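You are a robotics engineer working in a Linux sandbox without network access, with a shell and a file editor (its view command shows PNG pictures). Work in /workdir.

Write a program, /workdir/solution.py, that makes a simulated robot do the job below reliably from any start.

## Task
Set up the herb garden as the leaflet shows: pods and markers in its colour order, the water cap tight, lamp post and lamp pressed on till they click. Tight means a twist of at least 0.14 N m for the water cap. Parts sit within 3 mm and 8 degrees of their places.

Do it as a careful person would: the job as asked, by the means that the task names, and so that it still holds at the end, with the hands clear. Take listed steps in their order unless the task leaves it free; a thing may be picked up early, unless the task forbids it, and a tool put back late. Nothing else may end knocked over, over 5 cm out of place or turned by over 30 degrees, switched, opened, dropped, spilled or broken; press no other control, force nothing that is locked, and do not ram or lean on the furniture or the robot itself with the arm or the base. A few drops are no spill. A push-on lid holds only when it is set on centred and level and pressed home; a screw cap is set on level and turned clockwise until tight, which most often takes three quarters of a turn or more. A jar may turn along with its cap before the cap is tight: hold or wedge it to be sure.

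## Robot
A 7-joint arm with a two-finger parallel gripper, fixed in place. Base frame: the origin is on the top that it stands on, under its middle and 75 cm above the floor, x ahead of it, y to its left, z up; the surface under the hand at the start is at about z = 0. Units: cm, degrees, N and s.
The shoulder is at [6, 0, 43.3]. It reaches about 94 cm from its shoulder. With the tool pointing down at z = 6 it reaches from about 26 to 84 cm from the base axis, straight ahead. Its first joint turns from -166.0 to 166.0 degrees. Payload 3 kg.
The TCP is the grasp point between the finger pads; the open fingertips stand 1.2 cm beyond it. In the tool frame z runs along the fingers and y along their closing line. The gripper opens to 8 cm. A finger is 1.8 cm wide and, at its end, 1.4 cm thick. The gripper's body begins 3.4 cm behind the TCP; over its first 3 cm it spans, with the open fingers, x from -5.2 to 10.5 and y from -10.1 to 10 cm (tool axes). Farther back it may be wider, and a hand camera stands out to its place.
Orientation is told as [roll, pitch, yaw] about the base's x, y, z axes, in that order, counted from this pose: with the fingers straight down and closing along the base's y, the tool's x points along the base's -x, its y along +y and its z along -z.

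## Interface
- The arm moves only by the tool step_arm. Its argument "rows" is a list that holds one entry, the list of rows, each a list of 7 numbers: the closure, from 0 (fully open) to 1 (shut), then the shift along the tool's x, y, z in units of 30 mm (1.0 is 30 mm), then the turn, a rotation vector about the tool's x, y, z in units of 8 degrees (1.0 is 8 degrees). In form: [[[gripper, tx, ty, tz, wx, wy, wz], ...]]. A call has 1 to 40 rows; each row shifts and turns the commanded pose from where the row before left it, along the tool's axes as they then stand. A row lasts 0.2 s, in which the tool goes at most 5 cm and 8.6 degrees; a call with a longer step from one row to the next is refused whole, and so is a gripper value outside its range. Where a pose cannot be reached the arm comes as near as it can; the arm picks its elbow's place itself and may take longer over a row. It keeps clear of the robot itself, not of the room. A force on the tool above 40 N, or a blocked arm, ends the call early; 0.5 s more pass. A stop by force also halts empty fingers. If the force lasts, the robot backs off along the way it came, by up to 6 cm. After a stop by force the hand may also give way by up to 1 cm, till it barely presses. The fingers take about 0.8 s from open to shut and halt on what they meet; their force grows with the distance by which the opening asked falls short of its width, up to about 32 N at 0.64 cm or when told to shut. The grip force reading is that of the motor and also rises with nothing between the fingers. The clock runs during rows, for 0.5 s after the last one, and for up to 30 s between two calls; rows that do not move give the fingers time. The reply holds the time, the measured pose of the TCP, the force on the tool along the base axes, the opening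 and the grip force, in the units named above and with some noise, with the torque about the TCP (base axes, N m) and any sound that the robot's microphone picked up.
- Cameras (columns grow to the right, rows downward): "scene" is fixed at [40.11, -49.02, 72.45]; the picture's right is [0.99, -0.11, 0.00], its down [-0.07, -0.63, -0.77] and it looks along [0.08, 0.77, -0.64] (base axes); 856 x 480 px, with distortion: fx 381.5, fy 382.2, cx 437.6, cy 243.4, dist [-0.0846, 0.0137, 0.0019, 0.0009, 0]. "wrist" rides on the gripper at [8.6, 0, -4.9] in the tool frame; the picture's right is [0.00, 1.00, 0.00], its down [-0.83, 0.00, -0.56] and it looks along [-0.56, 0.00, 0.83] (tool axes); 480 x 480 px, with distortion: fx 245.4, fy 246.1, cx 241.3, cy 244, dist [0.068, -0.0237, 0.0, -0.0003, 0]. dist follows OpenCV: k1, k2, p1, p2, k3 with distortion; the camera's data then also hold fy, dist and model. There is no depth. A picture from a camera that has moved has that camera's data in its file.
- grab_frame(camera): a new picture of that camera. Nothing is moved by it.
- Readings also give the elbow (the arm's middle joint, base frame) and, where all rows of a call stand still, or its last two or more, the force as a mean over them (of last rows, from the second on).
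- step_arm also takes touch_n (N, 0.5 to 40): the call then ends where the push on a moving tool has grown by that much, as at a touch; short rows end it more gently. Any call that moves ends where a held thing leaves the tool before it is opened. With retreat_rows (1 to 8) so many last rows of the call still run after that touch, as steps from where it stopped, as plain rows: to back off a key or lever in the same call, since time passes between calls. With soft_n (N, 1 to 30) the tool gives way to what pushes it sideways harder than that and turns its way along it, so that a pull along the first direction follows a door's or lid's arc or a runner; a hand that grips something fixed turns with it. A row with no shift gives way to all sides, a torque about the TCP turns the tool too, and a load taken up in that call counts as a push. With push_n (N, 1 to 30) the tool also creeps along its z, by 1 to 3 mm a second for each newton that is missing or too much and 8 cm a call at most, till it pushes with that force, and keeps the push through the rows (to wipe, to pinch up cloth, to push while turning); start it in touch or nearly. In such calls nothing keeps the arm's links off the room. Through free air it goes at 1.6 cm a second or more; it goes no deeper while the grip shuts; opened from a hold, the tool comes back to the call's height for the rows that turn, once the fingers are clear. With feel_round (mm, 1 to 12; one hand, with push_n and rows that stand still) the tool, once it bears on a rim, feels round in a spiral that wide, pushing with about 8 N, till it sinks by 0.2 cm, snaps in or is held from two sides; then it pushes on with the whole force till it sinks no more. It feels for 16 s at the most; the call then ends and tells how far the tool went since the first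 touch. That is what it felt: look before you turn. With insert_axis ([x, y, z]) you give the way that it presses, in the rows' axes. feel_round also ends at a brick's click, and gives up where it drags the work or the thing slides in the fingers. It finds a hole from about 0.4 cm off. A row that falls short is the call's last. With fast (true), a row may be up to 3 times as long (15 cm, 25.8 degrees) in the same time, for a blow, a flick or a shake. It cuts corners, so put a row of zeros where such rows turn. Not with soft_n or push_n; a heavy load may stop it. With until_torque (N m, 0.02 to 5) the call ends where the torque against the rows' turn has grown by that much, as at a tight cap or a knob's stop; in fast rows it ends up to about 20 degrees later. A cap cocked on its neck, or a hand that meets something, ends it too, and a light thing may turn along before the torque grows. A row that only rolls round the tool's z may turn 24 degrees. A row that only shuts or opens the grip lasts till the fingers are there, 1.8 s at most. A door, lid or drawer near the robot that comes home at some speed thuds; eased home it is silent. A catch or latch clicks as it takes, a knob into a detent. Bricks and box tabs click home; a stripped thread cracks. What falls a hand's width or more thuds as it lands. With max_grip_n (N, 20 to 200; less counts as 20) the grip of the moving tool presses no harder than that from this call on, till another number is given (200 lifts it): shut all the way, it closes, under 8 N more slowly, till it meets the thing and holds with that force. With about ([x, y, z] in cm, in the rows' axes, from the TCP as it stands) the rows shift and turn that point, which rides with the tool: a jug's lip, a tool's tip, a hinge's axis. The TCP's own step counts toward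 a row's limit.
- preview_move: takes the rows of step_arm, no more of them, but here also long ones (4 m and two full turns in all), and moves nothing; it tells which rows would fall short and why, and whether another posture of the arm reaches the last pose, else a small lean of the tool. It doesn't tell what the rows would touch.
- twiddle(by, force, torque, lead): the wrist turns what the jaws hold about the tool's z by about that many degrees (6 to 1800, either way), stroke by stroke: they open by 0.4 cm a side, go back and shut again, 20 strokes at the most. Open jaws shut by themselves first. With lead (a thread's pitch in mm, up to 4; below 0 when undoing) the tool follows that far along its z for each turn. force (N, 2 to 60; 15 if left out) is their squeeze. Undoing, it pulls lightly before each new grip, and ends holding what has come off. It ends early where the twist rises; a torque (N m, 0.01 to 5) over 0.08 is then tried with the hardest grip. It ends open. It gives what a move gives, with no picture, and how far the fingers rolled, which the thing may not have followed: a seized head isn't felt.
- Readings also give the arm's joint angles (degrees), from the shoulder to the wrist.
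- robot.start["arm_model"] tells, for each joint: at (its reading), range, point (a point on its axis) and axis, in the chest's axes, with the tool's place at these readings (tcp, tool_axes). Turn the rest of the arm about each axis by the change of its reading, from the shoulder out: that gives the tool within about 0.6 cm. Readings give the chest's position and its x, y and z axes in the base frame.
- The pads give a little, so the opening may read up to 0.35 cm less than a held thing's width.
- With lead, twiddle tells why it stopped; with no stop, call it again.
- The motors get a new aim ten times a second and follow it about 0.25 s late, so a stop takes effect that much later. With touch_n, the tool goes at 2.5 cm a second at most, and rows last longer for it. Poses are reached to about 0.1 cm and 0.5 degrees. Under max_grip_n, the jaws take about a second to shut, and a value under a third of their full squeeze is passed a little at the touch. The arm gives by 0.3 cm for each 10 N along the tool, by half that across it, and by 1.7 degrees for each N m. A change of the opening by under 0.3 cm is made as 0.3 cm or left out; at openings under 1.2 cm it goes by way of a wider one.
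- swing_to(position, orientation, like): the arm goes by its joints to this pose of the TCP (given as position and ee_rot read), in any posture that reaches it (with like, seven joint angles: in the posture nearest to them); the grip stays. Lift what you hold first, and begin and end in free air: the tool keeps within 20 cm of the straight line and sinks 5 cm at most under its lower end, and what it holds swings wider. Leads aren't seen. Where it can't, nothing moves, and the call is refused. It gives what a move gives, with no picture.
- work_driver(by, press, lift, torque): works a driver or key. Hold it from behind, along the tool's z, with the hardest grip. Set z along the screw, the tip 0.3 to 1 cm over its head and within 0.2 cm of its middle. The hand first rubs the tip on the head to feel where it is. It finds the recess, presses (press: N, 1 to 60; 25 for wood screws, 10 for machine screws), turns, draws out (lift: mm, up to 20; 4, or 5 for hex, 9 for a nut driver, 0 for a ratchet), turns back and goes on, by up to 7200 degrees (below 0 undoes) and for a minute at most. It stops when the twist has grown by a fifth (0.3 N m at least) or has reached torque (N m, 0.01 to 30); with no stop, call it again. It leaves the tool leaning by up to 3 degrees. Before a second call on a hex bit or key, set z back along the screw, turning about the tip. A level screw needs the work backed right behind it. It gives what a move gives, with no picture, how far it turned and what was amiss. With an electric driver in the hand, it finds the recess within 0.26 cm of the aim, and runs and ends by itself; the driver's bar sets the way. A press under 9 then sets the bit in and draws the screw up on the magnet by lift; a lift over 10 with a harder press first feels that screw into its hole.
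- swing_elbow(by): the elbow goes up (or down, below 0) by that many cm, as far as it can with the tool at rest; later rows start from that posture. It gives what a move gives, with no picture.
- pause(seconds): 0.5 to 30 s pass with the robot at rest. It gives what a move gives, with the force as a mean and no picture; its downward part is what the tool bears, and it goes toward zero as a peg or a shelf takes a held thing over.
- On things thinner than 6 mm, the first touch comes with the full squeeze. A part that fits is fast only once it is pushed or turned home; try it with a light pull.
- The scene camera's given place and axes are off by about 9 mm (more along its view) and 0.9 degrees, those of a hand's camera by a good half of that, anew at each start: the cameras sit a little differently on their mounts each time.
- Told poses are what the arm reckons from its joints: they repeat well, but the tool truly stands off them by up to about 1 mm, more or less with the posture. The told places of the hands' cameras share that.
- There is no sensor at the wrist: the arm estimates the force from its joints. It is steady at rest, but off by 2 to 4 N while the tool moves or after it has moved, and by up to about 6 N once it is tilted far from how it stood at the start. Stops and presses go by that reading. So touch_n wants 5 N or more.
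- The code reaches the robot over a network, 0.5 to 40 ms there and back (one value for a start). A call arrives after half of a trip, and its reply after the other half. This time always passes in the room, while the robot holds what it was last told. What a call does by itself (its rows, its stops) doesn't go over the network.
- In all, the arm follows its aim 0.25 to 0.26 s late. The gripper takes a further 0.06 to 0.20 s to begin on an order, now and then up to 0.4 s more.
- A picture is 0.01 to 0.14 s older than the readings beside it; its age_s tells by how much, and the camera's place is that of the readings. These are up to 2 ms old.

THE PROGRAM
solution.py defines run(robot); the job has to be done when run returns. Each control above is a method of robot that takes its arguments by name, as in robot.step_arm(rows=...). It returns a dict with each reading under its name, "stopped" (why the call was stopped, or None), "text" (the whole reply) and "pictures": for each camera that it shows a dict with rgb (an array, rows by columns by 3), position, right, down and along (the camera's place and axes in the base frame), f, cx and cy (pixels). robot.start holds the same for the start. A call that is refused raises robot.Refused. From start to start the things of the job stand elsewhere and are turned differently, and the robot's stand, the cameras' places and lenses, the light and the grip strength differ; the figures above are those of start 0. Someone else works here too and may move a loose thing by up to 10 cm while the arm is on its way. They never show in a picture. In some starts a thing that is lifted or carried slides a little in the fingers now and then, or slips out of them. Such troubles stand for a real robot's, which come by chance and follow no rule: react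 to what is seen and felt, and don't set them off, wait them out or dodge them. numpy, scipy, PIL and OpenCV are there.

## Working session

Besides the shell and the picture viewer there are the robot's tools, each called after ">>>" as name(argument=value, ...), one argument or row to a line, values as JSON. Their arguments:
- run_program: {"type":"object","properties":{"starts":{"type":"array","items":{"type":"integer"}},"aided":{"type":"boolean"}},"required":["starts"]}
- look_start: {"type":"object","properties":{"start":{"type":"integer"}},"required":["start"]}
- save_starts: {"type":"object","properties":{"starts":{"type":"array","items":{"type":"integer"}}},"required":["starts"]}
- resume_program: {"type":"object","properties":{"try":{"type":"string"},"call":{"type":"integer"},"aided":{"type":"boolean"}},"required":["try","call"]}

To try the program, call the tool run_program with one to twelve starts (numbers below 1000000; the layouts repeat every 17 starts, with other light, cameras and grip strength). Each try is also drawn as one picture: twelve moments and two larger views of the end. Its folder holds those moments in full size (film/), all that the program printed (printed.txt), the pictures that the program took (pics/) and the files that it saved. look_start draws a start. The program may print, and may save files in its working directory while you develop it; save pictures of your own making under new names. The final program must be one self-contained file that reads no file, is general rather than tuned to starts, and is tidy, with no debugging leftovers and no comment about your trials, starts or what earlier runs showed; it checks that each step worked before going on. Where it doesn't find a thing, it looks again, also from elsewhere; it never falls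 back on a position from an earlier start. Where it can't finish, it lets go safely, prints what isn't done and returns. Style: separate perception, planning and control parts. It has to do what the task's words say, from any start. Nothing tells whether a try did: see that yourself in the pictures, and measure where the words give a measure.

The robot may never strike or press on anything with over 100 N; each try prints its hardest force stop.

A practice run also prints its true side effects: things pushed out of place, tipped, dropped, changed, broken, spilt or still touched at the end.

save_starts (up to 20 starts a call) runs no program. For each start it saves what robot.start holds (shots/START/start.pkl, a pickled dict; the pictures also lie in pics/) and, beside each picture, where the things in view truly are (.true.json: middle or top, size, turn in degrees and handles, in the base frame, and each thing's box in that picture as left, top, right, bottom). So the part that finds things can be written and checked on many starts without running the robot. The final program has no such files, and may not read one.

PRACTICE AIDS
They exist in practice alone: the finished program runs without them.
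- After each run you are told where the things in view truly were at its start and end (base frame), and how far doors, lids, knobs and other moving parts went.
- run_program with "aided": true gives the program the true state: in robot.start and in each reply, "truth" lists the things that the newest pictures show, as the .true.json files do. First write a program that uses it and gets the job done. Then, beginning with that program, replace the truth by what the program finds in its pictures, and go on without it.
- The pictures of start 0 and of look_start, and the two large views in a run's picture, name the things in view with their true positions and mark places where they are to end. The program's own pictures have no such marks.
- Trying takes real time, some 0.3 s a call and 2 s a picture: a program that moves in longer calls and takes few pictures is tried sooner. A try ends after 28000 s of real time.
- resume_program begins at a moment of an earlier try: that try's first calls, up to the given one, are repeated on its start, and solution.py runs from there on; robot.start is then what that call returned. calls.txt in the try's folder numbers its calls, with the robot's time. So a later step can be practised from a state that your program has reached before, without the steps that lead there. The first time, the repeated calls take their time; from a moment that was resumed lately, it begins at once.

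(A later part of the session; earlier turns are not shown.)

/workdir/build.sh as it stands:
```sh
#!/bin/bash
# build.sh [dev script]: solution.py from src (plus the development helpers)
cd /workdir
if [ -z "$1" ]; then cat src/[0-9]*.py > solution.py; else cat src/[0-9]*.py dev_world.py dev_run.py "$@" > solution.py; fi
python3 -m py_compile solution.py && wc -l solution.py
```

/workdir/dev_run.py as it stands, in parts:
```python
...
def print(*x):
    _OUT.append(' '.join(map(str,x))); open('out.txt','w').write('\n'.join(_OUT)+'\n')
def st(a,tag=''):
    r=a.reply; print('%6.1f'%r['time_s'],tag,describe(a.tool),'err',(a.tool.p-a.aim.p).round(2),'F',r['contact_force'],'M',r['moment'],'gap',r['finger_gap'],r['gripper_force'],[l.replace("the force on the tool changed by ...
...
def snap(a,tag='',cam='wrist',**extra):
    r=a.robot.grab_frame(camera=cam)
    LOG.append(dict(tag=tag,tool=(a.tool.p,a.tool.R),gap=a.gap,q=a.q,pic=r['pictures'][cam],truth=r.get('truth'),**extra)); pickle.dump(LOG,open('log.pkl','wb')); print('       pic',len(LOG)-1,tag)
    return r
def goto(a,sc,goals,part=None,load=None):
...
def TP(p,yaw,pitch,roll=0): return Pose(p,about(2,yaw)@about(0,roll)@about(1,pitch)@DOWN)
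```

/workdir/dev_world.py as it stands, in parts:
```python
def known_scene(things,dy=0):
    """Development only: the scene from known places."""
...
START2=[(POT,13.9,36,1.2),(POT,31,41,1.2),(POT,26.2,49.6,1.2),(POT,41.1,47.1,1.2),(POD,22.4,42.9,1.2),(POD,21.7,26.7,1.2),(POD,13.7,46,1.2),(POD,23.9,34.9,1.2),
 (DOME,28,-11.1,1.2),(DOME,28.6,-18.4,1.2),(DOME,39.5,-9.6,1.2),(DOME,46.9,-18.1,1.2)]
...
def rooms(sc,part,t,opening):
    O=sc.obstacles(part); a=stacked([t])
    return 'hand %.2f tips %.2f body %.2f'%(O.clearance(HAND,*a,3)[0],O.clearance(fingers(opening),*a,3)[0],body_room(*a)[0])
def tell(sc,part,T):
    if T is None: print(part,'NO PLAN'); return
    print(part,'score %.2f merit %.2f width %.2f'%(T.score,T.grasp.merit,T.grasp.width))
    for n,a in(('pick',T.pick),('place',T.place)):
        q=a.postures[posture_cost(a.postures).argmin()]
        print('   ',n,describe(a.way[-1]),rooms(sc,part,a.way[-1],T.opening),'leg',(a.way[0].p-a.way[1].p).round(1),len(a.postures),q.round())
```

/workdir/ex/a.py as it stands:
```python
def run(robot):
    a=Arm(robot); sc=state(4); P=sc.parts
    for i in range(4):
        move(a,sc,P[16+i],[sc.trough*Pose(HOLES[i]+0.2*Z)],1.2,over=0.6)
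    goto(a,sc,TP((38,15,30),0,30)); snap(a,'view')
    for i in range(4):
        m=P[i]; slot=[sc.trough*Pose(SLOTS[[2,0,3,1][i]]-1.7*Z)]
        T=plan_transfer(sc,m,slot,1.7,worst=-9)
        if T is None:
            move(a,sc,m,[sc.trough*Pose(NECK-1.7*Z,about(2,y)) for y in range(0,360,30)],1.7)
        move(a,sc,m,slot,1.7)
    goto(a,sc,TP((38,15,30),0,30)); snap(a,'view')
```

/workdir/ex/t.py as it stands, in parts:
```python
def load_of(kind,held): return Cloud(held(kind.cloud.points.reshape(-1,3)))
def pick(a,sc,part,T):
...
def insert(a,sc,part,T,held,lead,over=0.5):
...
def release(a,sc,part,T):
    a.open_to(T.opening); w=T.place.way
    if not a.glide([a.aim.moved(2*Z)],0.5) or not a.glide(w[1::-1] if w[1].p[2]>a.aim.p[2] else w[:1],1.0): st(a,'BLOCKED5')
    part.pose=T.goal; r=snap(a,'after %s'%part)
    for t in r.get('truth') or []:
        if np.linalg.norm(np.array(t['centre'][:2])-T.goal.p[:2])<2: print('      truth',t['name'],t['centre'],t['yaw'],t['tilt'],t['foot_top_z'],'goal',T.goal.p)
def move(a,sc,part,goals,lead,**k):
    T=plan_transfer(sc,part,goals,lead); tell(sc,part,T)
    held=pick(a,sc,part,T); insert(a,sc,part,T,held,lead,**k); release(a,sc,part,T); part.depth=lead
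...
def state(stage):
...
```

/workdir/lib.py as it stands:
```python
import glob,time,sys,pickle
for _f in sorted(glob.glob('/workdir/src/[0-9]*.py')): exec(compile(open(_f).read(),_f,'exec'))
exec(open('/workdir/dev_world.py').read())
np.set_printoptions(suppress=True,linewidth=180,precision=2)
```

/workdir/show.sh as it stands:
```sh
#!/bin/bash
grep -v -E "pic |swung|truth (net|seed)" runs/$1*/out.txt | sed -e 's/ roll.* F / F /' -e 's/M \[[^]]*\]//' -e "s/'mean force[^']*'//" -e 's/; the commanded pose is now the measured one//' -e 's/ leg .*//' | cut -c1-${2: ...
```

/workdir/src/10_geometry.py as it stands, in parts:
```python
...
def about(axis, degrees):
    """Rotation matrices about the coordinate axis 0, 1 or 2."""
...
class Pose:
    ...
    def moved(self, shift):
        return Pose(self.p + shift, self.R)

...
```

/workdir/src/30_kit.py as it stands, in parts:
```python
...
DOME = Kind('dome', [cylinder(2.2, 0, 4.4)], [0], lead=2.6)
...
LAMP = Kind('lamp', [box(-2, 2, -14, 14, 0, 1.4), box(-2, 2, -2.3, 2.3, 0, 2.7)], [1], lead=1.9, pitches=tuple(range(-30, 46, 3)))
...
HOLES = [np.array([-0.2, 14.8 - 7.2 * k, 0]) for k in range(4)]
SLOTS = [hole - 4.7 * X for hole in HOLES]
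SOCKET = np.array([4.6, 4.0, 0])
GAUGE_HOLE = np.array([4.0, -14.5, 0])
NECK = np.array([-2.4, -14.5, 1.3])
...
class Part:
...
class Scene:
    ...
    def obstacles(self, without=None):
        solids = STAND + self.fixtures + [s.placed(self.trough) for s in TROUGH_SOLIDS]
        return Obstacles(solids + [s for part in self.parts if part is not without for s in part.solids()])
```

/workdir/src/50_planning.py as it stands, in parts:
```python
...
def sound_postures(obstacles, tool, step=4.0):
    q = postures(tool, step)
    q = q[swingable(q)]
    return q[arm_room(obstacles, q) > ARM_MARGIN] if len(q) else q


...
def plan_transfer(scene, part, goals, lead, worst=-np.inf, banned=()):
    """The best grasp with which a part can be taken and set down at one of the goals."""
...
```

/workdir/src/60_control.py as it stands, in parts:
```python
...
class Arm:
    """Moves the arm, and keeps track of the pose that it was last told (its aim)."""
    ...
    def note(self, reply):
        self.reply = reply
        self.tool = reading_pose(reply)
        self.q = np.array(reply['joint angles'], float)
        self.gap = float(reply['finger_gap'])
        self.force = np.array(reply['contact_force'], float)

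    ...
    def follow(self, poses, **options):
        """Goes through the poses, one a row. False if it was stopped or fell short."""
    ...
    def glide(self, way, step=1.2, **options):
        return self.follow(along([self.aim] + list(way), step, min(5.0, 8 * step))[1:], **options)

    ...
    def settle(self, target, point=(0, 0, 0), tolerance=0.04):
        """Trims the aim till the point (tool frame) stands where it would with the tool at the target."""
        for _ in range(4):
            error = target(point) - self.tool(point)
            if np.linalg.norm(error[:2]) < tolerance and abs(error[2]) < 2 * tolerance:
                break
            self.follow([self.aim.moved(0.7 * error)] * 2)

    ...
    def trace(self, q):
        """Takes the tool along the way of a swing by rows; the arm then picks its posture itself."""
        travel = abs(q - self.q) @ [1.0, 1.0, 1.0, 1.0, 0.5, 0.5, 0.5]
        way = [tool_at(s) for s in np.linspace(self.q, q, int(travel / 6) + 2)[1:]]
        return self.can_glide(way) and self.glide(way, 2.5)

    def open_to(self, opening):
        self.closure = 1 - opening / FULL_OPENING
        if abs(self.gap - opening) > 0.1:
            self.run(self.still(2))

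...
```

>>> resume_program(
  try="010_start2",
  call=200,
  aided=true,
)

```text
start 2: the program crashed; ended at 310 s after 0 calls; force stops 0; side effects: none; picture: runs/014_start2/film.png
truly, at the start (base frame, cm): net pot middle [13.9, 36.0, 4.1], turned -49.0 degrees; seed pod middle [22.4, 42.9, 4.6], turned 9.0 degrees; pod dome middle [28.0, -11.1, 3.4], turned -57.0 degrees; herb marker middle [18.0, -5.8, 3.4], turned -90.0 degrees; net pot middle [31.0, 41.0, 4.1], turned -90.0 degrees; seed pod middle [21.7, 26.7, 4.6], turned -126.0 degrees; pod dome middle [28.6, -18.4, 3.4], turned 167.0 degrees; herb marker middle [18.0, 4.2, 3.4], turned -90.0 degrees; net pot middle [26.2, 49.6, 4.1], turned 53.0 degrees; seed pod middle [13.7, 46.0, 4.6], turned -117.0 degrees; pod dome middle [39.5, -9.6, 3.4], turned -90.0 degrees; herb marker middle [18.0, -10.8, 3.4], turned -90.0 degrees; net pot middle [41.1, 47.1, 4.1], turned 148.0 degrees; seed pod middle [23.9, 34.9, 4.6], turned -123.0 degrees; pod dome middle [46.9, -18.1, 3.4], turned -28.0 degrees; herb marker middle [18.0, -0.8, 3.4], turned -90.0 degrees
truly, at the end (base frame, cm): net pot middle [36.0, 30.5, 7.3], turned -79.0 degrees; seed pod middle [36.0, 30.6, 8.2], turned -10.0 degrees; herb marker middle [18.0, -5.8, 3.4], turned -90.0 degrees; net pot middle [36.1, 23.1, 7.3], turned -120.0 degrees; seed pod middle [36.1, 23.2, 8.2], turned -105.0 degrees; herb marker middle [18.0, 4.2, 3.4], turned -90.0 degrees; net pot middle [36.0, 16.0, 7.3], turned 25.0 degrees; seed pod middle [36.0, 16.0, 8.2], turned -163.0 degrees; pod dome middle [39.5, -9.6, 3.4], turned -90.0 degrees; herb marker middle [18.0, -10.8, 3.4], turned -90.0 degrees; net pot middle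 [36.0, 8.9, 7.3], turned 138.0 degrees; seed pod middle [36.0, 8.8, 8.2], turned -137.0 degrees; pod dome middle [46.9, -18.1, 3.4], turned -28.0 degrees; herb marker middle [18.0, -0.8, 3.4], turned -90.0 degrees; water cap middle [17.5, 11.2, 2.2], turned -90.0 degrees; lamp post middle [17.5, 19.7, 9.6], turned -90.0 degrees
Traceback (most recent call last):
  File "solution.py", line 958, in run
    move(a,sc,P[16+i],[sc.trough*Pose(HOLES[i]+0.2*Z)],1.2,over=0.6)
    ~~~~^^^^^^^^^^^^^^^^^^^^^^^^^^^^^^^^^^^^^^^^^^^^^^^^^^^^^^^^^^^^
  File "solution.py", line 942, in move
    held=pick(a,sc,part,T); insert(a,sc,part,T,held,lead,**k); release(a,sc,part,T); part.depth=lead
  File "solution.py", line 909, in pick
    a.open_to(T.opening); w=T.pick.way
              ^^^^^^^^^
AttributeError: 'NoneType' object has no attribute 'opening'
```

```bash
cd /workdir && sed -i 's/\],1.2,over=0.6/],2.6,over=0.6/' ex/a.py && cat > tmp/t1.py <<'E'
exec(open('lib.py').read()); exec(open('ex/t.py').read())
sc=state(4); P=sc.parts
for i in range(4):
    T=plan_transfer(sc,P[16+i],[sc.trough*Pose(HOLES[i]+0.2*Z)],2.6); tell(sc,P[16+i],T); P[16+i].pose=T.goal
for i in range(4):
    m=P[i]; slot=[sc.trough*Pose(SLOTS[[2,0,3,1][i]]-1.7*Z)]
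    t=time.time(); T=plan_transfer(sc,m,slot,1.7); tell(sc,m,T); print(time.time()-t)
    t=time.time(); T=plan_transfer(sc,m,[sc.trough*Pose(NECK-1.7*Z,about(2,y)) for y in range(0,360,30)],1.7); tell(sc,m,T); print(time.time()-t)
    m.pose=T.goal; T=plan_transfer(sc,m,slot,1.7); tell(sc,m,T); m.pose=T.goal
E
python3 tmp/t1.py
```

```text
dome score 0.59 merit 1.20 width 4.40
    pick p=[ 28.  -11.1   5.4] yaw 20 pitch -0 roll 0 hand 2.49 tips 0.75 body 7.83 leg [0. 0. 7.] 31 [ -20.   20.  -18.  154. -142.  -10.   86.]
    place p=[36.   30.45 13.2 ] yaw 50 pitch -0 roll 0 hand 3.00 tips 1.31 body 22.18 leg [0.  0.  4.4] 44 [ 92.   9. -44. 151.  16.  23. -16.]
dome score 0.70 merit 1.23 width 4.40
    pick p=[ 28.6 -18.4   5.2] yaw -40 pitch -0 roll 0 hand 2.15 tips 1.78 body 8.54 leg [0. 0. 7.] 35 [ -51.   24.   20.  145.  146.  -15. -139.]
    place p=[36.   23.25 13.  ] yaw 40 pitch -0 roll 0 hand 3.00 tips 1.27 body 17.36 leg [0.  0.  4.4] 38 [-57.  41.  83. 154. -68.  44.  44.]
dome score 0.23 merit 0.99 width 4.40
    pick p=[39.5 -9.6  5.2] yaw 80 pitch -10 roll 0 hand 2.61 tips 2.66 body 16.07 leg [0. 0. 7.] 62 [  37.   23.  -43.  154.   75.   27. -157.]
    place p=[36.   16.05 13.  ] yaw 40 pitch -10 roll 0 hand 3.00 tips 1.26 body 12.81 leg [0.  0.  4.4] 18 [ -12.   14.   47.  144.  151.  -19. -160.]
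dome score 0.80 merit 1.23 width 4.40
    pick p=[ 46.9 -18.1   5.2] yaw -20 pitch -0 roll 0 hand 2.89 tips 2.80 body 24.15 leg [0. 0. 7.] 39 [ 28.  34. -43. 140.  59.  26. -46.]
    place p=[36.    8.85 13.  ] yaw 30 pitch -0 roll 0 hand 3.00 tips 1.07 body 11.01 leg [0.  0.  4.4] 10 [ -16.   17.   38.  141.  158.  -28. -169.]
yellow marker score -6.75 merit -1.86 width 3.53
    pick p=[ 18.33 -10.9    6.  ] yaw 156 pitch -4 roll 0 hand 0.74 tips 0.41 body 2.06 leg [0.  0.  5.5] 13 [-38.  15.  10. 164. 153.  -6.  23.]
    place p=[31.63 15.9  11.7 ] yaw 156 pitch -4 roll 0 hand 1.56 tips 0.58 body 13.14 leg [0.  0.  5.3] 15 [  48.   17.  -24.  141. -158.  -27.   29.]
4.117731332778931
yellow marker score -4.54 merit -1.51 width 3.46
    pick p=[ 18.26 -10.89   5.6 ] yaw 152 pitch -16 roll 0 hand 1.16 tips 0.34 body 3.29 leg [0.  0.  5.5] 34 [ -12.   27.  -33.  156. -150.  -20.  -46.]
    place p=[33.5   1.14 12.6 ] yaw 2 pitch -16 roll 0 hand 2.79 tips 1.42 body 5.63 leg [2.4 0.1 4.7] 32 [  22.    3.   -8.  157.  145.   -5. -133.]
2.021268844604492
yellow marker score -0.30 merit 1.03 width 3.60
    pick p=[33.89  1.2  12.4 ] yaw 30 pitch 8 roll 0 hand 2.37 tips 1.34 body 9.41 leg [2.5 0.1 4.9] 22 [111.  69. -85. 161.  79.  70. -76.]
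    place p=[31.2  16.05 11.1 ] yaw 180 pitch 8 roll 0 hand 1.79 tips 0.99 body 14.26 leg [0.  0.  5.3] 18 [ 27.  11.  18. 150. 146. -17.  77.]
green marker score -11.86 merit -2.24 width 3.59
    pick p=[18.56 -5.96  5.8 ] yaw 160 pitch -16 roll 0 hand 0.34 tips 0.23 body 0.73 leg [0.  0.  5.5] 29 [  -2.   24.  -31.  160. -149.  -17.  -43.]
    place p=[31.86 30.24 11.5 ] yaw 160 pitch -16 roll 0 hand 0.84 tips 0.35 body 22.18 leg [0.  0.  5.3] 43 [  94.   12.  -45.  149.   42.   36. -148.]
1.1274299621582031
green marker score -7.15 merit -2.96 width 3.59
    pick p=[18.68 -6.    5.  ] yaw 160 pitch -24 roll 0 hand 0.97 tips 0.23 body 1.86 leg [0.  0.  5.5] 22 [  -3.   32.  -26.  153. -154.  -24.  -34.]
    place p=[33.09  1.02 12.  ] yaw 10 pitch -24 roll 0 hand 2.99 tips 1.09 body 5.02 leg [2.4 0.1 4.7] 10 [-103.   20.   82.  165. -143.   10.  107.]
1.600890874862671
green marker score -0.24 merit 1.03 width 3.60
    pick p=[33.89  1.2  12.4 ] yaw 30 pitch 8 roll 0 hand 2.37 tips 1.34 body 9.41 leg [2.5 0.1 4.9] 22 [111.  69. -85. 161.  79.  70. -76.]
    place p=[31.2  30.45 11.1 ] yaw 180 pitch 8 roll 0 hand 1.79 tips 0.99 body 21.92 leg [0.  0.  5.3] 52 [  4.   9.  39. 156. -47.  16. -91.]
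purple marker NO PLAN
0.6877021789550781
purple marker score -8.48 merit -3.36 width 3.53
    pick p=[18.6  -1.02  5.6 ] yaw 156 pitch -40 roll 0 hand 0.64 tips 0.23 body 2.49 leg [ 2.5 -0.2  4.9] 3 [-124.   84.   64.  163.  -78.   95. -118.]
    place p=[33.27  0.76 12.6 ] yaw 36 pitch -40 roll 0 hand 3.00 tips 1.30 body 7.66 leg [2.4 0.1 4.7] 6 [-115.   51.   63.  164. -147.    8.   50.]
1.1443238258361816
purple marker score -0.31 merit 0.99 width 3.60
    pick p=[33.95  1.41 12.4 ] yaw -120 pitch -4 roll 0 hand 2.44 tips 1.37 body 10.88 leg [0.  0.  5.5] 19 [-19.  14.  31. 146. 157. -27. -28.]
    place p=[31.    8.85 11.1 ] yaw -0 pitch -4 roll 0 hand 1.68 tips 1.04 body 6.31 leg [0.  0.  5.3] 8 [ -11.   10.   41.  154.  149.  -17. -121.]
red marker score -7.58 merit -1.58 width 3.60
    pick p=[18.9   4.25  6.2 ] yaw 180 pitch -12 roll 0 hand 0.61 tips 1.94 body 0.08 leg [0.  0.  5.5] 16 [ -9.  20.  32. 163. 153. -12.  50.]
    place p=[32.2  23.25 11.9 ] yaw 180 pitch -12 roll 0 hand 1.43 tips 1.28 body 20.24 leg [0.  0.  5.3] 48 [-59.  68.  83. 152. -73.  68. -94.]
3.553391218185425
red marker score -4.01 merit -0.19 width 3.60
    pick p=[18.7   4.25  5.8 ] yaw -0 pitch 48 roll 0 hand 0.75 tips 1.43 body 0.14 leg [0.  0.  5.5] 23 [-101.   86.   63.  161.  -72.  102.   62.]
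    place p=[34.41  0.8  12.8 ] yaw -30 pitch 48 roll 0 hand 3.00 tips 1.49 body 15.30 leg [0.  0.  5.3] 59 [ 32.  14. -39. 146.  25.  73.   2.]
3.8641510009765625
red marker score 0.06 merit 1.03 width 3.60
    pick p=[33.71  1.2  12.4 ] yaw -30 pitch -8 roll 0 hand 2.10 tips 1.33 body 8.52 leg [0.  0.  5.5] 7 [  -6.    6.   20.  153.  152.  -17. -109.]
    place p=[31.2  23.25 11.1 ] yaw -0 pitch -8 roll 0 hand 1.79 tips 0.99 body 16.19 leg [0.  0.  5.3] 34 [  40.   17.   14.  140.  151.  -21. -100.]
```

```bash
cd /workdir && ./build.sh ex/t.py ex/a.py
```

```text
966 solution.py
```

>>> resume_program(
  try="010_start2",
  call=200,
  aided=true,
)

```text
start 2: the program crashed; ended at 724 s after 261 calls; force stops 0; side effects: none; picture: runs/015_start2/film.png
truly, at the start (base frame, cm): net pot middle [13.9, 36.0, 4.1], turned -49.0 degrees; seed pod middle [22.4, 42.9, 4.6], turned 9.0 degrees; pod dome middle [28.0, -11.1, 3.4], turned -57.0 degrees; herb marker middle [18.0, -5.8, 3.4], turned -90.0 degrees; net pot middle [31.0, 41.0, 4.1], turned -90.0 degrees; seed pod middle [21.7, 26.7, 4.6], turned -126.0 degrees; pod dome middle [28.6, -18.4, 3.4], turned 167.0 degrees; herb marker middle [18.0, 4.2, 3.4], turned -90.0 degrees; net pot middle [26.2, 49.6, 4.1], turned 53.0 degrees; seed pod middle [13.7, 46.0, 4.6], turned -117.0 degrees; pod dome middle [39.5, -9.6, 3.4], turned -90.0 degrees; herb marker middle [18.0, -10.8, 3.4], turned -90.0 degrees; net pot middle [41.1, 47.1, 4.1], turned 148.0 degrees; seed pod middle [23.9, 34.9, 4.6], turned -123.0 degrees; pod dome middle [46.9, -18.1, 3.4], turned -28.0 degrees; herb marker middle [18.0, -0.8, 3.4], turned -90.0 degrees
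truly, at the end (base frame, cm): net pot middle [36.0, 30.5, 7.3], turned -79.0 degrees; seed pod middle [36.0, 30.6, 8.2], turned -10.0 degrees; pod dome middle [34.6, -15.2, 3.4], turned -53.0 degrees; herb marker middle [31.3, 30.5, 9.2], turned -90.0 degrees; net pot middle [36.1, 23.2, 7.3], turned -120.0 degrees; seed pod middle [36.1, 23.2, 8.2], turned -105.0 degrees; pod dome middle [36.0, 23.3, 11.4], turned -114.0 degrees; herb marker middle [18.0, 4.2, 3.4], turned -90.0 degrees; net pot middle [36.0, 16.1, 7.3], turned 25.0 degrees; seed pod middle [36.0, 16.1, 8.2], turned -163.0 degrees; pod dome middle [36.1, 16.1, 11.4], turned -130.0 degrees; herb marker middle [31.3, 16.1, 9.2], turned -90.0 degrees; net pot middle [36.0, 8.9, 7.3], turned 138.0 degrees; seed pod middle [36.0, 8.8, 8.2], turned -137.0 degrees; pod dome middle [36.0, 8.9, 11.4], turned 22.0 degrees; herb marker middle [31.3, 8.8, 9.2], turned -90.0 degrees
Traceback (most recent call last):
  File "solution.py", line 965, in run
    move(a,sc,m,slot,1.7)
    ~~~~^^^^^^^^^^^^^^^^^
  File "solution.py", line 942, in move
    held=pick(a,sc,part,T); insert(a,sc,part,T,held,lead,**k); release(a,sc,part,T); part.depth=lead
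  File "solution.py", line 910, in pick
    goto(a,sc,T.pick.postures); snap(a,'hover %s'%part)
    ~~~~^^^^^^^^^^^^^^^^^^^^^^
  File "solution.py", line 895, in goto
    assert path is not None,'no route'
           ^^^^^^^^^^^^^^^^
AssertionError: no route
```

```bash
cd /workdir; ./show.sh 015 200
```

```text
dome score 0.59 merit 1.20 width 4.40
    pick p=[ 28.  -11.1   5.4] yaw 20 pitch -0 roll 0 hand 2.49 tips 0.75 body 7.83
    place p=[36.   30.45 13.2 ] yaw 50 pitch -0 roll 0 hand 3.00 tips 1.31 body 22.18
 326.8 shut p=[ 27.97 -11.07   5.42] yaw 20 pitch 0 F [-0.1, -0.3, 2.0]  gap 0.0 21.0 []
 346.7 insert left -0.39 p=[35.93 30.42 12.83] yaw 50 pitch -0 F [-0.6, -0.3, 2.2]  gap 0.0 21.9 ['stopped in row 31: TOUCH']
dome score 0.70 merit 1.23 width 4.40
    pick p=[ 28.6 -18.4   5.2] yaw -40 pitch -0 roll 0 hand 2.15 tips 1.78 body 8.54
    place p=[36.   23.25 13.  ] yaw 40 pitch -0 roll 0 hand 3.00 tips 1.27 body 17.36
 366.4 shut p=[ 28.56 -18.38   5.2 ] yaw -40 pitch -0 F [0.2, -0.2, 2.4]  gap 4.32 29.8 []
 382.6 insert left 0.17 p=[36.06 23.23 13.17] yaw 40 pitch 0 F [-0.5, -0.3, 2.7]  gap 4.32 29.6 ['stopped in row 27: TOUCH']
      truth pod dome [36.0, 23.3, 11.4] -114.0 0 [9.2, 13.6] goal [36.   23.25  9.  ]
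dome score 0.23 merit 0.99 width 4.40
    pick p=[39.5 -9.6  5.2] yaw 80 pitch -10 roll 0 hand 2.61 tips 2.66 body 16.07
    place p=[36.   16.05 13.  ] yaw 40 pitch -10 roll 0 hand 3.00 tips 1.26 body 12.81
 400.2 shut p=[39.56 -9.54  5.27] yaw 80 pitch -10 F [-0.5, -1.7, 1.8]  gap 4.27 30.5 []
   refused [ -34.2   16.5   40.4  152.4   75.4   -6.9 -131.8] [ -14.   15.   50.  144.  148.  -19. -157.] trace True [ -30.5   21.2   70.5  148.4  124.1  -23.7 -131.4]
   swing off True [ -14.   15.   50.  144.  148.  -19. -157.] [ -30.5   21.2   70.5  148.4  124.1  -23.7 -131.4] None
 417.9 insert left 0.22 p=[36.14 16.11 13.29] yaw 40 pitch -10 F [-0.6, -0.1, 4.0]  gap 4.27 29.9 ['stopped in row 26: TOUCH']
      truth pod dome [36.1, 16.1, 11.4] -130.0 0 [9.2, 13.6] goal [36.   16.05  9.  ]
dome score 0.80 merit 1.23 width 4.40
    pick p=[ 46.9 -18.1   5.2] yaw -20 pitch -0 roll 0 hand 2.89 tips 2.80 body 24.15
    place p=[36.    8.85 13.  ] yaw 30 pitch -0 roll 0 hand 3.00 tips 1.07 body 11.01
 434.7 shut p=[ 46.91 -18.05   5.25] yaw -20 pitch -0 F [-0.5, 1.0, 2.9]  gap 4.29 29.8 []
   refused [-25.6  20.4  15.6 143.8  44.8  -0.5 -53. ] [ -21.   19.   27.  142.  102.  -14. -111.] trace True [ -5.   13.5   8.5 155.   50.7  -9.7 -59.4]
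   swing off True [ -21.   19.   27.  142.  102.  -14. -111.] [ -5.   13.5   8.5 155.   50.7  -9.7 -59.4] None
 457.6 insert left 0.18 p=[36.01  8.84 13.23] yaw 30 pitch -0 F [-0.3, -0.4, 2.1]  gap 4.29 30.3 ['stopped in row 26: TOUCH']
      truth pod dome [36.0, 8.9, 11.4] 22.0 0 [9.2, 13.6] goal [36.    8.85  9.  ]
yellow marker score -6.75 merit -1.86 width 3.53
    pick p=[ 18.33 -10.9    6.  ] yaw 156 pitch -4 roll 0 hand 0.74 tips 0.41 body 2.06
    place p=[31.63 15.9  11.7 ] yaw 156 pitch -4 roll 0 hand 1.56 tips 0.58 body 13.14
 489.0 shut p=[ 18.33 -10.9    6.  ] yaw 156 pitch -4 F [-0.3, -0.8, 2.3]  gap 3.4 29.9 []
 503.3 insert left 0.08 p=[31.64 15.87 11.78] yaw 156 pitch -4 F [0.4, 0.3, 4.1]  gap 3.4 30.1 ['stopped in row 20: TOUCH']
      truth herb marker [31.3, 16.1, 9.2] -90.0 0 [7.2, 11.2] goal [31.3  16.05  7.1 ]
green marker score -7.15 merit -2.96 width 3.59
    pick p=[18.68 -6.    5.  ] yaw 160 pitch -24 roll 0 hand 0.97 tips 0.23 body 1.86
    place p=[33.09  1.02 12.  ] yaw 10 pitch -24 roll 0 hand 2.99 tips 1.09 body 5.02
 524.8 shut p=[18.71 -6.    4.99] yaw 160 pitch -24 F [1.4, -0.2, 1.5]  gap 3.46 30.1 []
   refused [-58.6  11.6  59.6 160.  141.2  -7.7 -44.2] [-63.   2.  71. 162. 145.   1. -94.] trace True [-68.5  -6.5  83.6 166.3 126.9   6.6 -65.3]
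   swing off True [-63.   2.  71. 162. 145.   1. -94.] [-68.5  -6.5  83.6 166.3 126.9   6.6 -65.3] None
 550.2 insert left 0.09 p=[32.96  0.99 12.08] yaw 10 pitch -24 F [0.1, -0.5, 1.4]  gap 3.46 30.2 ['stopped in row 20: TOUCH']
      truth herb marker [33.7, 1.1, 10.5] 120.0 0 [8.5, 12.5] goal [33.8   1.15  8.4 ]
green marker score -0.24 merit 1.03 width 3.60
    pick p=[33.89  1.2  12.4 ] yaw 30 pitch 8 roll 0 hand 2.37 tips 1.34 body 9.41
    place p=[31.2  30.45 11.1 ] yaw 180 pitch 8 roll 0 hand 1.79 tips 0.99 body 21.92
 569.1 shut p=[33.94  1.25 12.39] yaw 30 pitch 8 F [1.4, 1.2, 2.2]  gap 3.54 29.6 []
 583.8 insert left -0.01 p=[31.09 30.43 11.08] yaw 180 pitch 8 F [2.4, -0.6, 0.7]  gap 3.54 30.4 ['stopped in row 21: TOUCH']
      truth herb marker [31.3, 30.5, 9.2] -90.0 0 [7.2, 11.2] goal [31.3  30.45  7.1 ]
purple marker score -8.48 merit -3.36 width 3.53
    pick p=[18.6  -1.02  5.6 ] yaw 156 pitch -40 roll 0 hand 0.64 tips 0.23 body 2.49
    place p=[33.27  0.76 12.6 ] yaw 36 pitch -40 roll 0 hand 3.00 tips 1.30 body 7.66
   refused [ -51.2  -22.2  116.1  155.9   50.2   16.4 -161.4] [-113.   61.   64.  165.  -67.   73. -124.] trace True [ -70.3   18.4   46.6  170.2  -17.4   39.2 -158.9]
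   swing off True [-113.   61.   64.  165.  -67.   73. -124.] [ -70.3   18.4   46.6  170.2  -17.4   39.2 -158.9] None
   refused [-104.7   40.4   87.1  162.6  -32.1   62.2 -136.9] [-113.   61.   64.  165.  -67.   73. -124.] trace True [ -88.3   28.1   56.3  168.8  -36.1   44.6 -145.7]
   swing off True [-113.   61.   64.  165.  -67.   73. -124.] [ -88.3   28.1   56.3  168.8  -36.1   44.6 -145.7] None
   refused [-113.6   56.    88.6  160.   -54.8   69.6 -123.7] [-113.   61.   64.  165.  -67.   73. -124.] trace True [-123.9   83.7   64.   163.2  -77.6   95.1 -118.1]
   swing off True [-113.   61.   64.  165.  -67.   73. -124.] [-123.9   83.7   64.   163.2  -77.6   95.1 -118.1] None
 622.8 shut p=[18.54 -1.    5.61] yaw 156 pitch -40 F [-0.1, -0.4, 4.5]  gap 3.4 30.0 []
   refused [-124.7   85.3   63.7  163.2  -78.4   96.7 -117.9] [-126.   71.   83.  163.  -74.   76.  -67.] trace False [-124.7   85.3   63.7  163.2  -78.4   96.7 -117.9]
   swing off False [-126.   71.   83.  163.  -74.   76.  -67.] [-124.7   85.3   63.7  163.2  -78.4   96.7 -117.9] None
 642.6 insert left 0.08 p=[33.24  0.79 12.69] yaw 36 pitch -40 F [-0.2, -0.5, 2.3]  gap 3.4 30.0 ['stopped in row 20: TOUCH']
      truth herb marker [33.8, 1.1, 10.5] 151.0 0 [8.5, 12.5] goal [33.8   1.15  8.4 ]
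purple marker score -0.31 merit 0.99 width 3.60
    pick p=[33.95  1.41 12.4 ] yaw -120 pitch -4 roll 0 hand 2.44 tips 1.37 body 10.88
    place p=[31.    8.85 11.1 ] yaw -0 pitch -4 roll 0 hand 1.68 tips 1.04 body 6.31
 663.8 shut p=[33.93  1.37 12.39] yaw -120 pitch -4 F [0.9, -1.0, 0.6]  gap 3.54 29.6 []
   refused [ -92.1  -19.4  105.6  145.5  -86.6  -24.6 -101.4] [ -69.  -12.  101.  143.  -32.  -16. -105.] trace True [-70.  -15.4  98.7 140.5 -48.4 -18.  -89. ]
   refused [ -26.1   -1.8   68.9  146.7   57.9  -11.6 -106.2] [ -22.    5.   59.  149.  107.  -15. -117.] trace True [-41.4  -5.3  77.4 160.6  64.9  -5.7 -71.3]
   swing off True [ -22.    5.   59.  149.  107.  -15. -117.] [-41.4  -5.3  77.4 160.6  64.9  -5.7 -71.3] None
 691.7 insert left 1.54 p=[31.09  8.91 12.63] yaw -0 pitch -4 F [-0.4, -1.0, 1.3]  gap 3.54 30.1 ['stopped in row 7: TOUCH']
 695.5 feel left -0.03 p=[30.95  8.8  11.06] yaw -0 pitch -4 F [0.6, -0.1, 2.8]  gap 3.54 30.1 [, 'the tool went since the first touch: [-0.15, -0.12, -1.58]', 'stopped in row 3: it sank and bears aga
      truth herb marker [31.3, 8.8, 9.2] -90.0 0 [7.2, 11.2] goal [31.3   8.85  7.1 ]
red marker score -7.58 merit -1.58 width 3.60
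    pick p=[18.9   4.25  6.2 ] yaw 180 pitch -12 roll 0 hand 0.61 tips 1.94 body 0.08
    place p=[32.2  23.25 11.9 ] yaw 180 pitch -12 roll 0 hand 1.43 tips 1.28 body 20.24
   refused [ -19.5   11.5   51.7  155.2  141.   -18.  -111.4] [-11.  20.  36. 164. 148. -12.  56.] trace False [ -7.4  18.8  30.4 162.7 154.4 -12.2  37.3]
   swing off False [-11.  20.  36. 164. 148. -12.  56.] [ -7.4  18.8  30.4 162.7 154.4 -12.2  37.3] None
   refused [ -7.4  18.8  30.4 162.7 154.4 -12.2  37.3] [ -8.  20.  30. 163. 155. -12.  47.] trace False [ -7.4  18.8  30.4 162.7 154.4 -12.2  37.3]
   swing off False [ -8.  20.  30. 163. 155. -12.  47.] [ -7.4  18.8  30.4 162.7 154.4 -12.2  37.3] None
   refused [ 19.8 -14.1   0.6 164.3   5.   26.8 -28.7] [  19.   18.  -16.  163. -152.  -12.  -25.] trace False [ 19.8 -14.1   0.6 164.3   5.   26.8 -28.7]
   swing off False [  19.   18.  -16.  163. -152.  -12.  -25.] [ 19.8 -14.1   0.6 164.3   5.   26.8 -28.7] None
   refused [ 19.7 -21.2  12.1 164.9  10.3  33.4 -22.1] [  23.   18.  -23.  165. -145.  -13.  -34.] trace False [ 19.7 -21.2  12.1 164.9  10.3  33.4 -22.1]
   swing off False [  23.   18.  -23.  165. -145.  -13.  -34.] [ 19.7 -21.2  12.1 164.9  10.3  33.4 -22.1] None
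   refused [ 19.7 -21.2  12.1 164.9  10.3  33.4 -22.1] [  15.   18.  -10.  162. -159.  -12.  -16.] trace False [ 19.7 -21.2  12.1 164.9  10.3  33.4 -22.1]
   swing off False [  15.   18.  -10.  162. -159.  -12.  -16.] [ 19.7 -21.2  12.1 164.9  10.3  33.4 -22.1] None
```

```bash
cd /workdir
cat > ex/a.py <<'E'
def truth(a,tag,names=('cap','post','lamp','gauge')):
    r=snap(a,tag)
    for t in r.get('truth') or []:
        if any(n in t['name'] for n in names): print('      truth',{k:v for k,v in t.items() if k not in('box',)})
def run(robot):
    a=Arm(robot); sc=known_scene(START2,-0.05); P=sc.parts
    for h in HOLES: P.append(Part(DOME,sc.trough*Pose(h+.4*Z)))
    gauge,cap,post,lamp=P[4:8]
    goto(a,sc,TP((38,15,30),0,30)); snap(a,'view')
    move(a,sc,gauge,[sc.trough*Pose(GAUGE_HOLE-7.0*Z)],7.0,over=0.9)
    truth(a,'gauge')
    move(a,sc,cap,[sc.trough*Pose(NECK-0.3*Z)],0.3,over=1.5)
    truth(a,'cap')
    top=sc.trough(NECK)+0*Z
    G=TP(top+[0,0,1.6],0,0)
    a.open_to(5.0); goto(a,sc,G.moved(6*Z),cap); truth(a,'over cap'); a.glide([G.moved(1*Z)],0.6,touch_n=6); a.settle(G.moved(1*Z)); a.glide([a.aim.moved(-1*Z)],0.2,touch_n=6); st(a,'at cap')
    for k in range(3):
        a.note(robot.twiddle(by=540,force=25,torque=0.2,lead=3)); a.aim=a.tool; a.closure=1-a.gap/8; st(a,'twiddle'); print(a.reply['text']); truth(a,'twiddled',('cap',))
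        if 'rose' in a.reply['text'] or 'torque' in a.reply['text']: break
    a.open_to(5.5); a.glide([a.aim.moved(6*Z)]); truth(a,'cap done')
    T=plan_transfer(sc,post,[sc.trough*Pose(SOCKET-1.9*Z)],1.9); tell(sc,post,T)
    held=pick(a,sc,post,T); insert(a,sc,post,T,held,1.9,over=0.9)
    for k in range(14):
        a.follow([a.aim.moved(-0.1*Z)]); st(a,'push foot %.2f'%a.tool(held.p)[2])
        if a.force[2]>30: break
    truth(a,'post pushed',('post',))
    a.aim=a.tool; release(a,sc,post,T); truth(a,'post',('post',))
    T=plan_transfer(sc,lamp,[sc.trough*Pose(SOCKET+13*Z)],1.9); tell(sc,lamp,T)
    held=pick(a,sc,lamp,T)
    goto(a,sc,T.place.postures,lamp,load_of(LAMP,held)); truth(a,'over lamp'); snap(a,'scene','scene')
E
./build.sh ex/t.py ex/a.py; cat > tmp/t1.py <<'E'
exec(open('lib.py').read()); exec(open('ex/t.py').read())
sc=known_scene(START2,-0.05); P=sc.parts
for h in HOLES: P.append(Part(DOME,sc.trough*Pose(h+.4*Z)))
for part,goal,lead in ((P[4],GAUGE_HOLE-7*Z,7),(P[5],NECK-.3*Z,.3),(P[6],SOCKET-1.9*Z,1.9),(P[7],SOCKET+13*Z,1.9)):
    T=plan_transfer(sc,part,[sc.trough*Pose(goal)],lead); tell(sc,part,T); part.pose=T.goal
print(len(sound_postures(sc.obstacles(P[5]),TP(sc.trough(NECK)+[0,0,7.6],0,0))))
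print(len(sound_postures(sc.obstacles(P[5]),TP(sc.trough(NECK)+[0,0,1.6],0,0))))
for yaw in range(-180,180,20): print(yaw,rooms(sc,P[5],TP(sc.trough(NECK)+[0,0,1.3],yaw,0),4.4))
E
python3 tmp/t1.py
```

```text
984 solution.py
float gauge score 0.79 merit 1.23 width 1.20
    pick p=[ 22.5  -17.85  10.8 ] yaw -50 pitch -0 roll 0 hand 3.00 tips 3.00 body 3.72 leg [0.  0.  4.6] 10 [ -86.   12.   48.  155.  151.  -19. -142.]
    place p=[40.2   1.15 11.4 ] yaw -20 pitch -0 roll 0 hand 2.76 tips 1.40 body 14.45 leg [0. 0. 2.] 27 [107.  77. -87. 159.  88.  77. -31.]
water cap score -8.26 merit -1.41 width 3.60
    pick p=[17.89 11.08  3.7 ] yaw -10 pitch 20 roll 0 hand 0.30 tips 0.17 body 1.58 leg [2.3 2.1 6.3] 16 [  -6.   37.   40.  150.  147.  -19. -106.]
    place p=[34.11  0.89 12.3 ] yaw -40 pitch 20 roll 0 hand 2.68 tips 1.45 body 11.99 leg [0.  0.  6.7] 31 [-64. -12.  66. 165.  37.  43.   8.]
lamp post score 0.61 merit 1.21 width 2.50
    pick p=[17.65 19.65 15.7 ] yaw -0 pitch -0 roll 0 hand 3.00 tips 3.00 body 5.33 leg [0.  0.  4.6] 16 [ -27.  -11.   78.  157. -156.  -27. -151.]
    place p=[40.95 19.65 21.4 ] yaw -0 pitch -0 roll 0 hand 3.00 tips 3.00 body 20.89 leg [0.  0.  5.1] 34 [-12. -15.  44. 155.  17.  37.  17.]
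lamp score -1.12 merit 0.68 width 4.60
    pick p=[23.92  8.65  4.4 ] yaw 180 pitch 18 roll 0 hand 1.82 tips 1.78 body 3.88 leg [1.4 0.7 3.1] 2 [  14.   22.    8.  165. -157.   25.   -1.]
    place p=[40.22 19.65 25.  ] yaw 180 pitch 18 roll 0 hand 3.00 tips 2.15 body 22.93 leg [0.  0.  5.1] 26 [  59.  -25.  -32.  162.  -45.   31. -115.]Traceback (most recent call last):
  File "/workdir/tmp/t1.py", line 6, in <module>
    print(len(sound_postures(sc.obstacles(P[5]),TP(sc.trough(NECK)+[0,0,7.6],0,0))))
                                                ^^
NameError: name 'TP' is not defined. Did you mean: 'TIP'?
```

```bash
cd /workdir && grep "^def TP" dev_run.py >> dev_world.py && sed -i '/^def TP/d' dev_run.py && python3 tmp/t1.py | tail -21 && ./build.sh ex/t.py ex/a.py
```

```text
    place p=[40.22 19.65 25.  ] yaw 180 pitch 18 roll 0 hand 3.00 tips 2.15 body 22.93 leg [0.  0.  5.1] 26 [  59.  -25.  -32.  162.  -45.   31. -115.]
17
42
-180 hand 1.20 tips 0.81 body 12.78
-160 hand 1.35 tips 0.81 body 13.00
-140 hand 2.33 tips 0.81 body 12.49
-120 hand 1.87 tips 0.81 body 10.36
-100 hand 1.87 tips 0.81 body 9.06
-80 hand 0.13 tips 0.81 body 8.91
-60 hand -0.50 tips 0.81 body 9.96
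-40 hand -0.50 tips 0.81 body 10.28
-20 hand 0.10 tips 0.81 body 8.15
0 hand 1.20 tips 0.81 body 7.23
20 hand 1.35 tips 0.81 body 7.81
40 hand 2.33 tips 0.81 body 9.70
60 hand 2.34 tips 0.81 body 10.36
80 hand 2.13 tips 0.81 body 9.06
100 hand -0.27 tips 0.81 body 8.91
120 hand -0.55 tips 0.81 body 9.96
140 hand -0.55 tips 0.81 body 11.93
160 hand -0.55 tips 0.81 body 13.13
984 solution.py
```

>>> run_program(
  starts=[2],
  aided=true,
)

```text
start 2: the program crashed; ended at 46 s after 31 calls; force stops 0; side effects: hg float is still touched; picture: runs/016_start2/film.png
truly, at the start (base frame, cm): net pot middle [13.9, 36.0, 4.1], turned -49.0 degrees; seed pod middle [22.4, 42.9, 4.6], turned 9.0 degrees; pod dome middle [28.0, -11.1, 3.4], turned -57.0 degrees; herb marker middle [18.0, -5.8, 3.4], turned -90.0 degrees; net pot middle [31.0, 41.0, 4.1], turned -90.0 degrees; seed pod middle [21.7, 26.7, 4.6], turned -126.0 degrees; pod dome middle [28.6, -18.4, 3.4], turned 167.0 degrees; herb marker middle [18.0, 4.2, 3.4], turned -90.0 degrees; net pot middle [26.2, 49.6, 4.1], turned 53.0 degrees; seed pod middle [13.7, 46.0, 4.6], turned -117.0 degrees; pod dome middle [39.5, -9.6, 3.4], turned -90.0 degrees; herb marker middle [18.0, -10.8, 3.4], turned -90.0 degrees; net pot middle [41.1, 47.1, 4.1], turned 148.0 degrees; seed pod middle [23.9, 34.9, 4.6], turned -123.0 degrees; pod dome middle [46.9, -18.1, 3.4], turned -28.0 degrees; herb marker middle [18.0, -0.8, 3.4], turned -90.0 degrees
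truly, at the end (base frame, cm): net pot middle [13.9, 36.0, 4.1], turned -49.0 degrees; seed pod middle [22.4, 42.9, 4.6], turned 9.0 degrees; pod dome middle [28.0, -11.1, 3.4], turned -57.0 degrees; herb marker middle [18.0, -5.8, 3.4], turned -90.0 degrees; net pot middle [31.0, 41.0, 4.1], turned -90.0 degrees; seed pod middle [21.7, 26.7, 4.6], turned -126.0 degrees; pod dome middle [28.6, -18.4, 3.4], turned 167.0 degrees; herb marker middle [18.0, 4.2, 3.4], turned -90.0 degrees; net pot middle [26.2, 49.6, 4.1], turned 53.0 degrees; seed pod middle [13.7, 46.0, 4.6], turned -117.0 degrees; pod dome middle [39.5, -9.6, 3.4], turned -90.0 degrees; herb marker middle [18.0, -10.8, 3.4], turned -90.0 degrees; net pot middle [41.1, 47.1, 4.1], turned 148.0 degrees; seed pod middle [23.9, 34.9, 4.6], turned -123.0 degrees; pod dome middle [46.9, -18.1, 3.4], turned -28.0 degrees; herb marker middle [18.0, -0.8, 3.4], turned -90.0 degrees
Traceback (most recent call last):
  File "solution.py", line 964, in run
    move(a,sc,gauge,[sc.trough*Pose(GAUGE_HOLE-7.0*Z)],7.0,over=0.9)
    ~~~~^^^^^^^^^^^^^^^^^^^^^^^^^^^^^^^^^^^^^^^^^^^^^^^^^^^^^^^^^^^^
  File "solution.py", line 942, in move
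    held=pick(a,sc,part,T); insert(a,sc,part,T,held,lead,**k); release(a,sc,part,T); part.depth=lead
                            ~~~~~~^^^^^^^^^^^^^^^^^^^^^^^^^^^
  File "solution.py", line 923, in insert
    goto(a,sc,T.place.postures,part,load_of(part.kind,held)); snap(a,'over %s'%part,held=(held.p,held.R))
    ~~~~^^^^^^^^^^^^^^^^^^^^^^^^^^^^^^^^^^^^^^^^^^^^^^^^^^^^
  File "solution.py", line 905, in goto
    else: raise Exception('refused')
          ^^^^^^^^^^^^^^^^^^^^^^^^^^
Exception: refused
```

```bash
cd /workdir; ./show.sh 016 330
```

```text
float gauge score 0.79 merit 1.23 width 1.20
    pick p=[ 22.5  -17.85  10.8 ] yaw -50 pitch -0 roll 0 hand 3.00 tips 3.00 body 3.72
    place p=[40.2   1.15 11.4 ] yaw -20 pitch -0 roll 0 hand 2.76 tips 1.40 body 14.45
  18.0 shut p=[ 22.54 -17.87  10.86] yaw -50 pitch -0 F [0.5, 1.5, 1.6]  gap 1.08 30.4 []
   refused [ -89.9   12.7   52.2  155.3  148.4  -19.4 -138.3] [-83.   1.  63. 158. 116.  -3. -97.] trace True [ -88.     5.4   61.6  151.2  143.7   -7.1 -131.7]
   swing off True [-83.   1.  63. 158. 116.  -3. -97.] [ -88.     5.4   61.6  151.2  143.7   -7.1 -131.7] None
   refused [ -88.     5.4   61.6  151.2  143.7   -7.1 -131.7] [-79.  -8.  73. 157.  97.  11. -72.] trace True [ -95.    13.6   86.2  147.4  125.8   -9.2 -113.3]
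   swing off True [-79.  -8.  73. 157.  97.  11. -72.] [ -95.    13.6   86.2  147.4  125.8   -9.2 -113.3] None
   refused [ -95.    13.6   86.2  147.4  125.8   -9.2 -113.3] [-83.  -6.  86. 155.  90.  11. -65.] trace True [ -78.7   20.4   80.9  144.1  120.3  -13.9 -107.6]
   swing off True [-83.  -6.  86. 155.  90.  11. -65.] [ -78.7   20.4   80.9  144.1  120.3  -13.9 -107.6] None
   refused [ -78.7   20.4   80.9  144.1  120.3  -13.9 -107.6] [-64.  -6.  75. 162.  93.  28. -55.] trace True [ -76.1   39.4   83.6  149.8  123.4  -15.  -105.5]
   swing off True [-64.  -6.  75. 162.  93.  28. -55.] [ -76.1   39.4   83.6  149.8  123.4  -15.  -105.5] None
   refused [ -76.1   39.4   83.6  149.8  123.4  -15.  -105.5] [-73.   9.  84. 156.  87.   7. -59.] trace True [ -71.3   30.8   81.   145.4  119.5  -14.3 -102.8]
   swing off True [-73.   9.  84. 156.  87.   7. -59.] [ -71.3   30.8   81.   145.4  119.5  -14.3 -102.8] None
   refused [ -71.3   30.8   81.   145.4  119.5  -14.3 -102.8] [-71.   5.  83. 154.  85.   7. -58.] trace True [ -69.2   27.8   80.4  141.8  122.7  -15.2 -107.9]
   swing off True [-71.   5.  83. 154.  85.   7. -58.] [ -69.2   27.8   80.4  141.8  122.7  -15.2 -107.9] None
```

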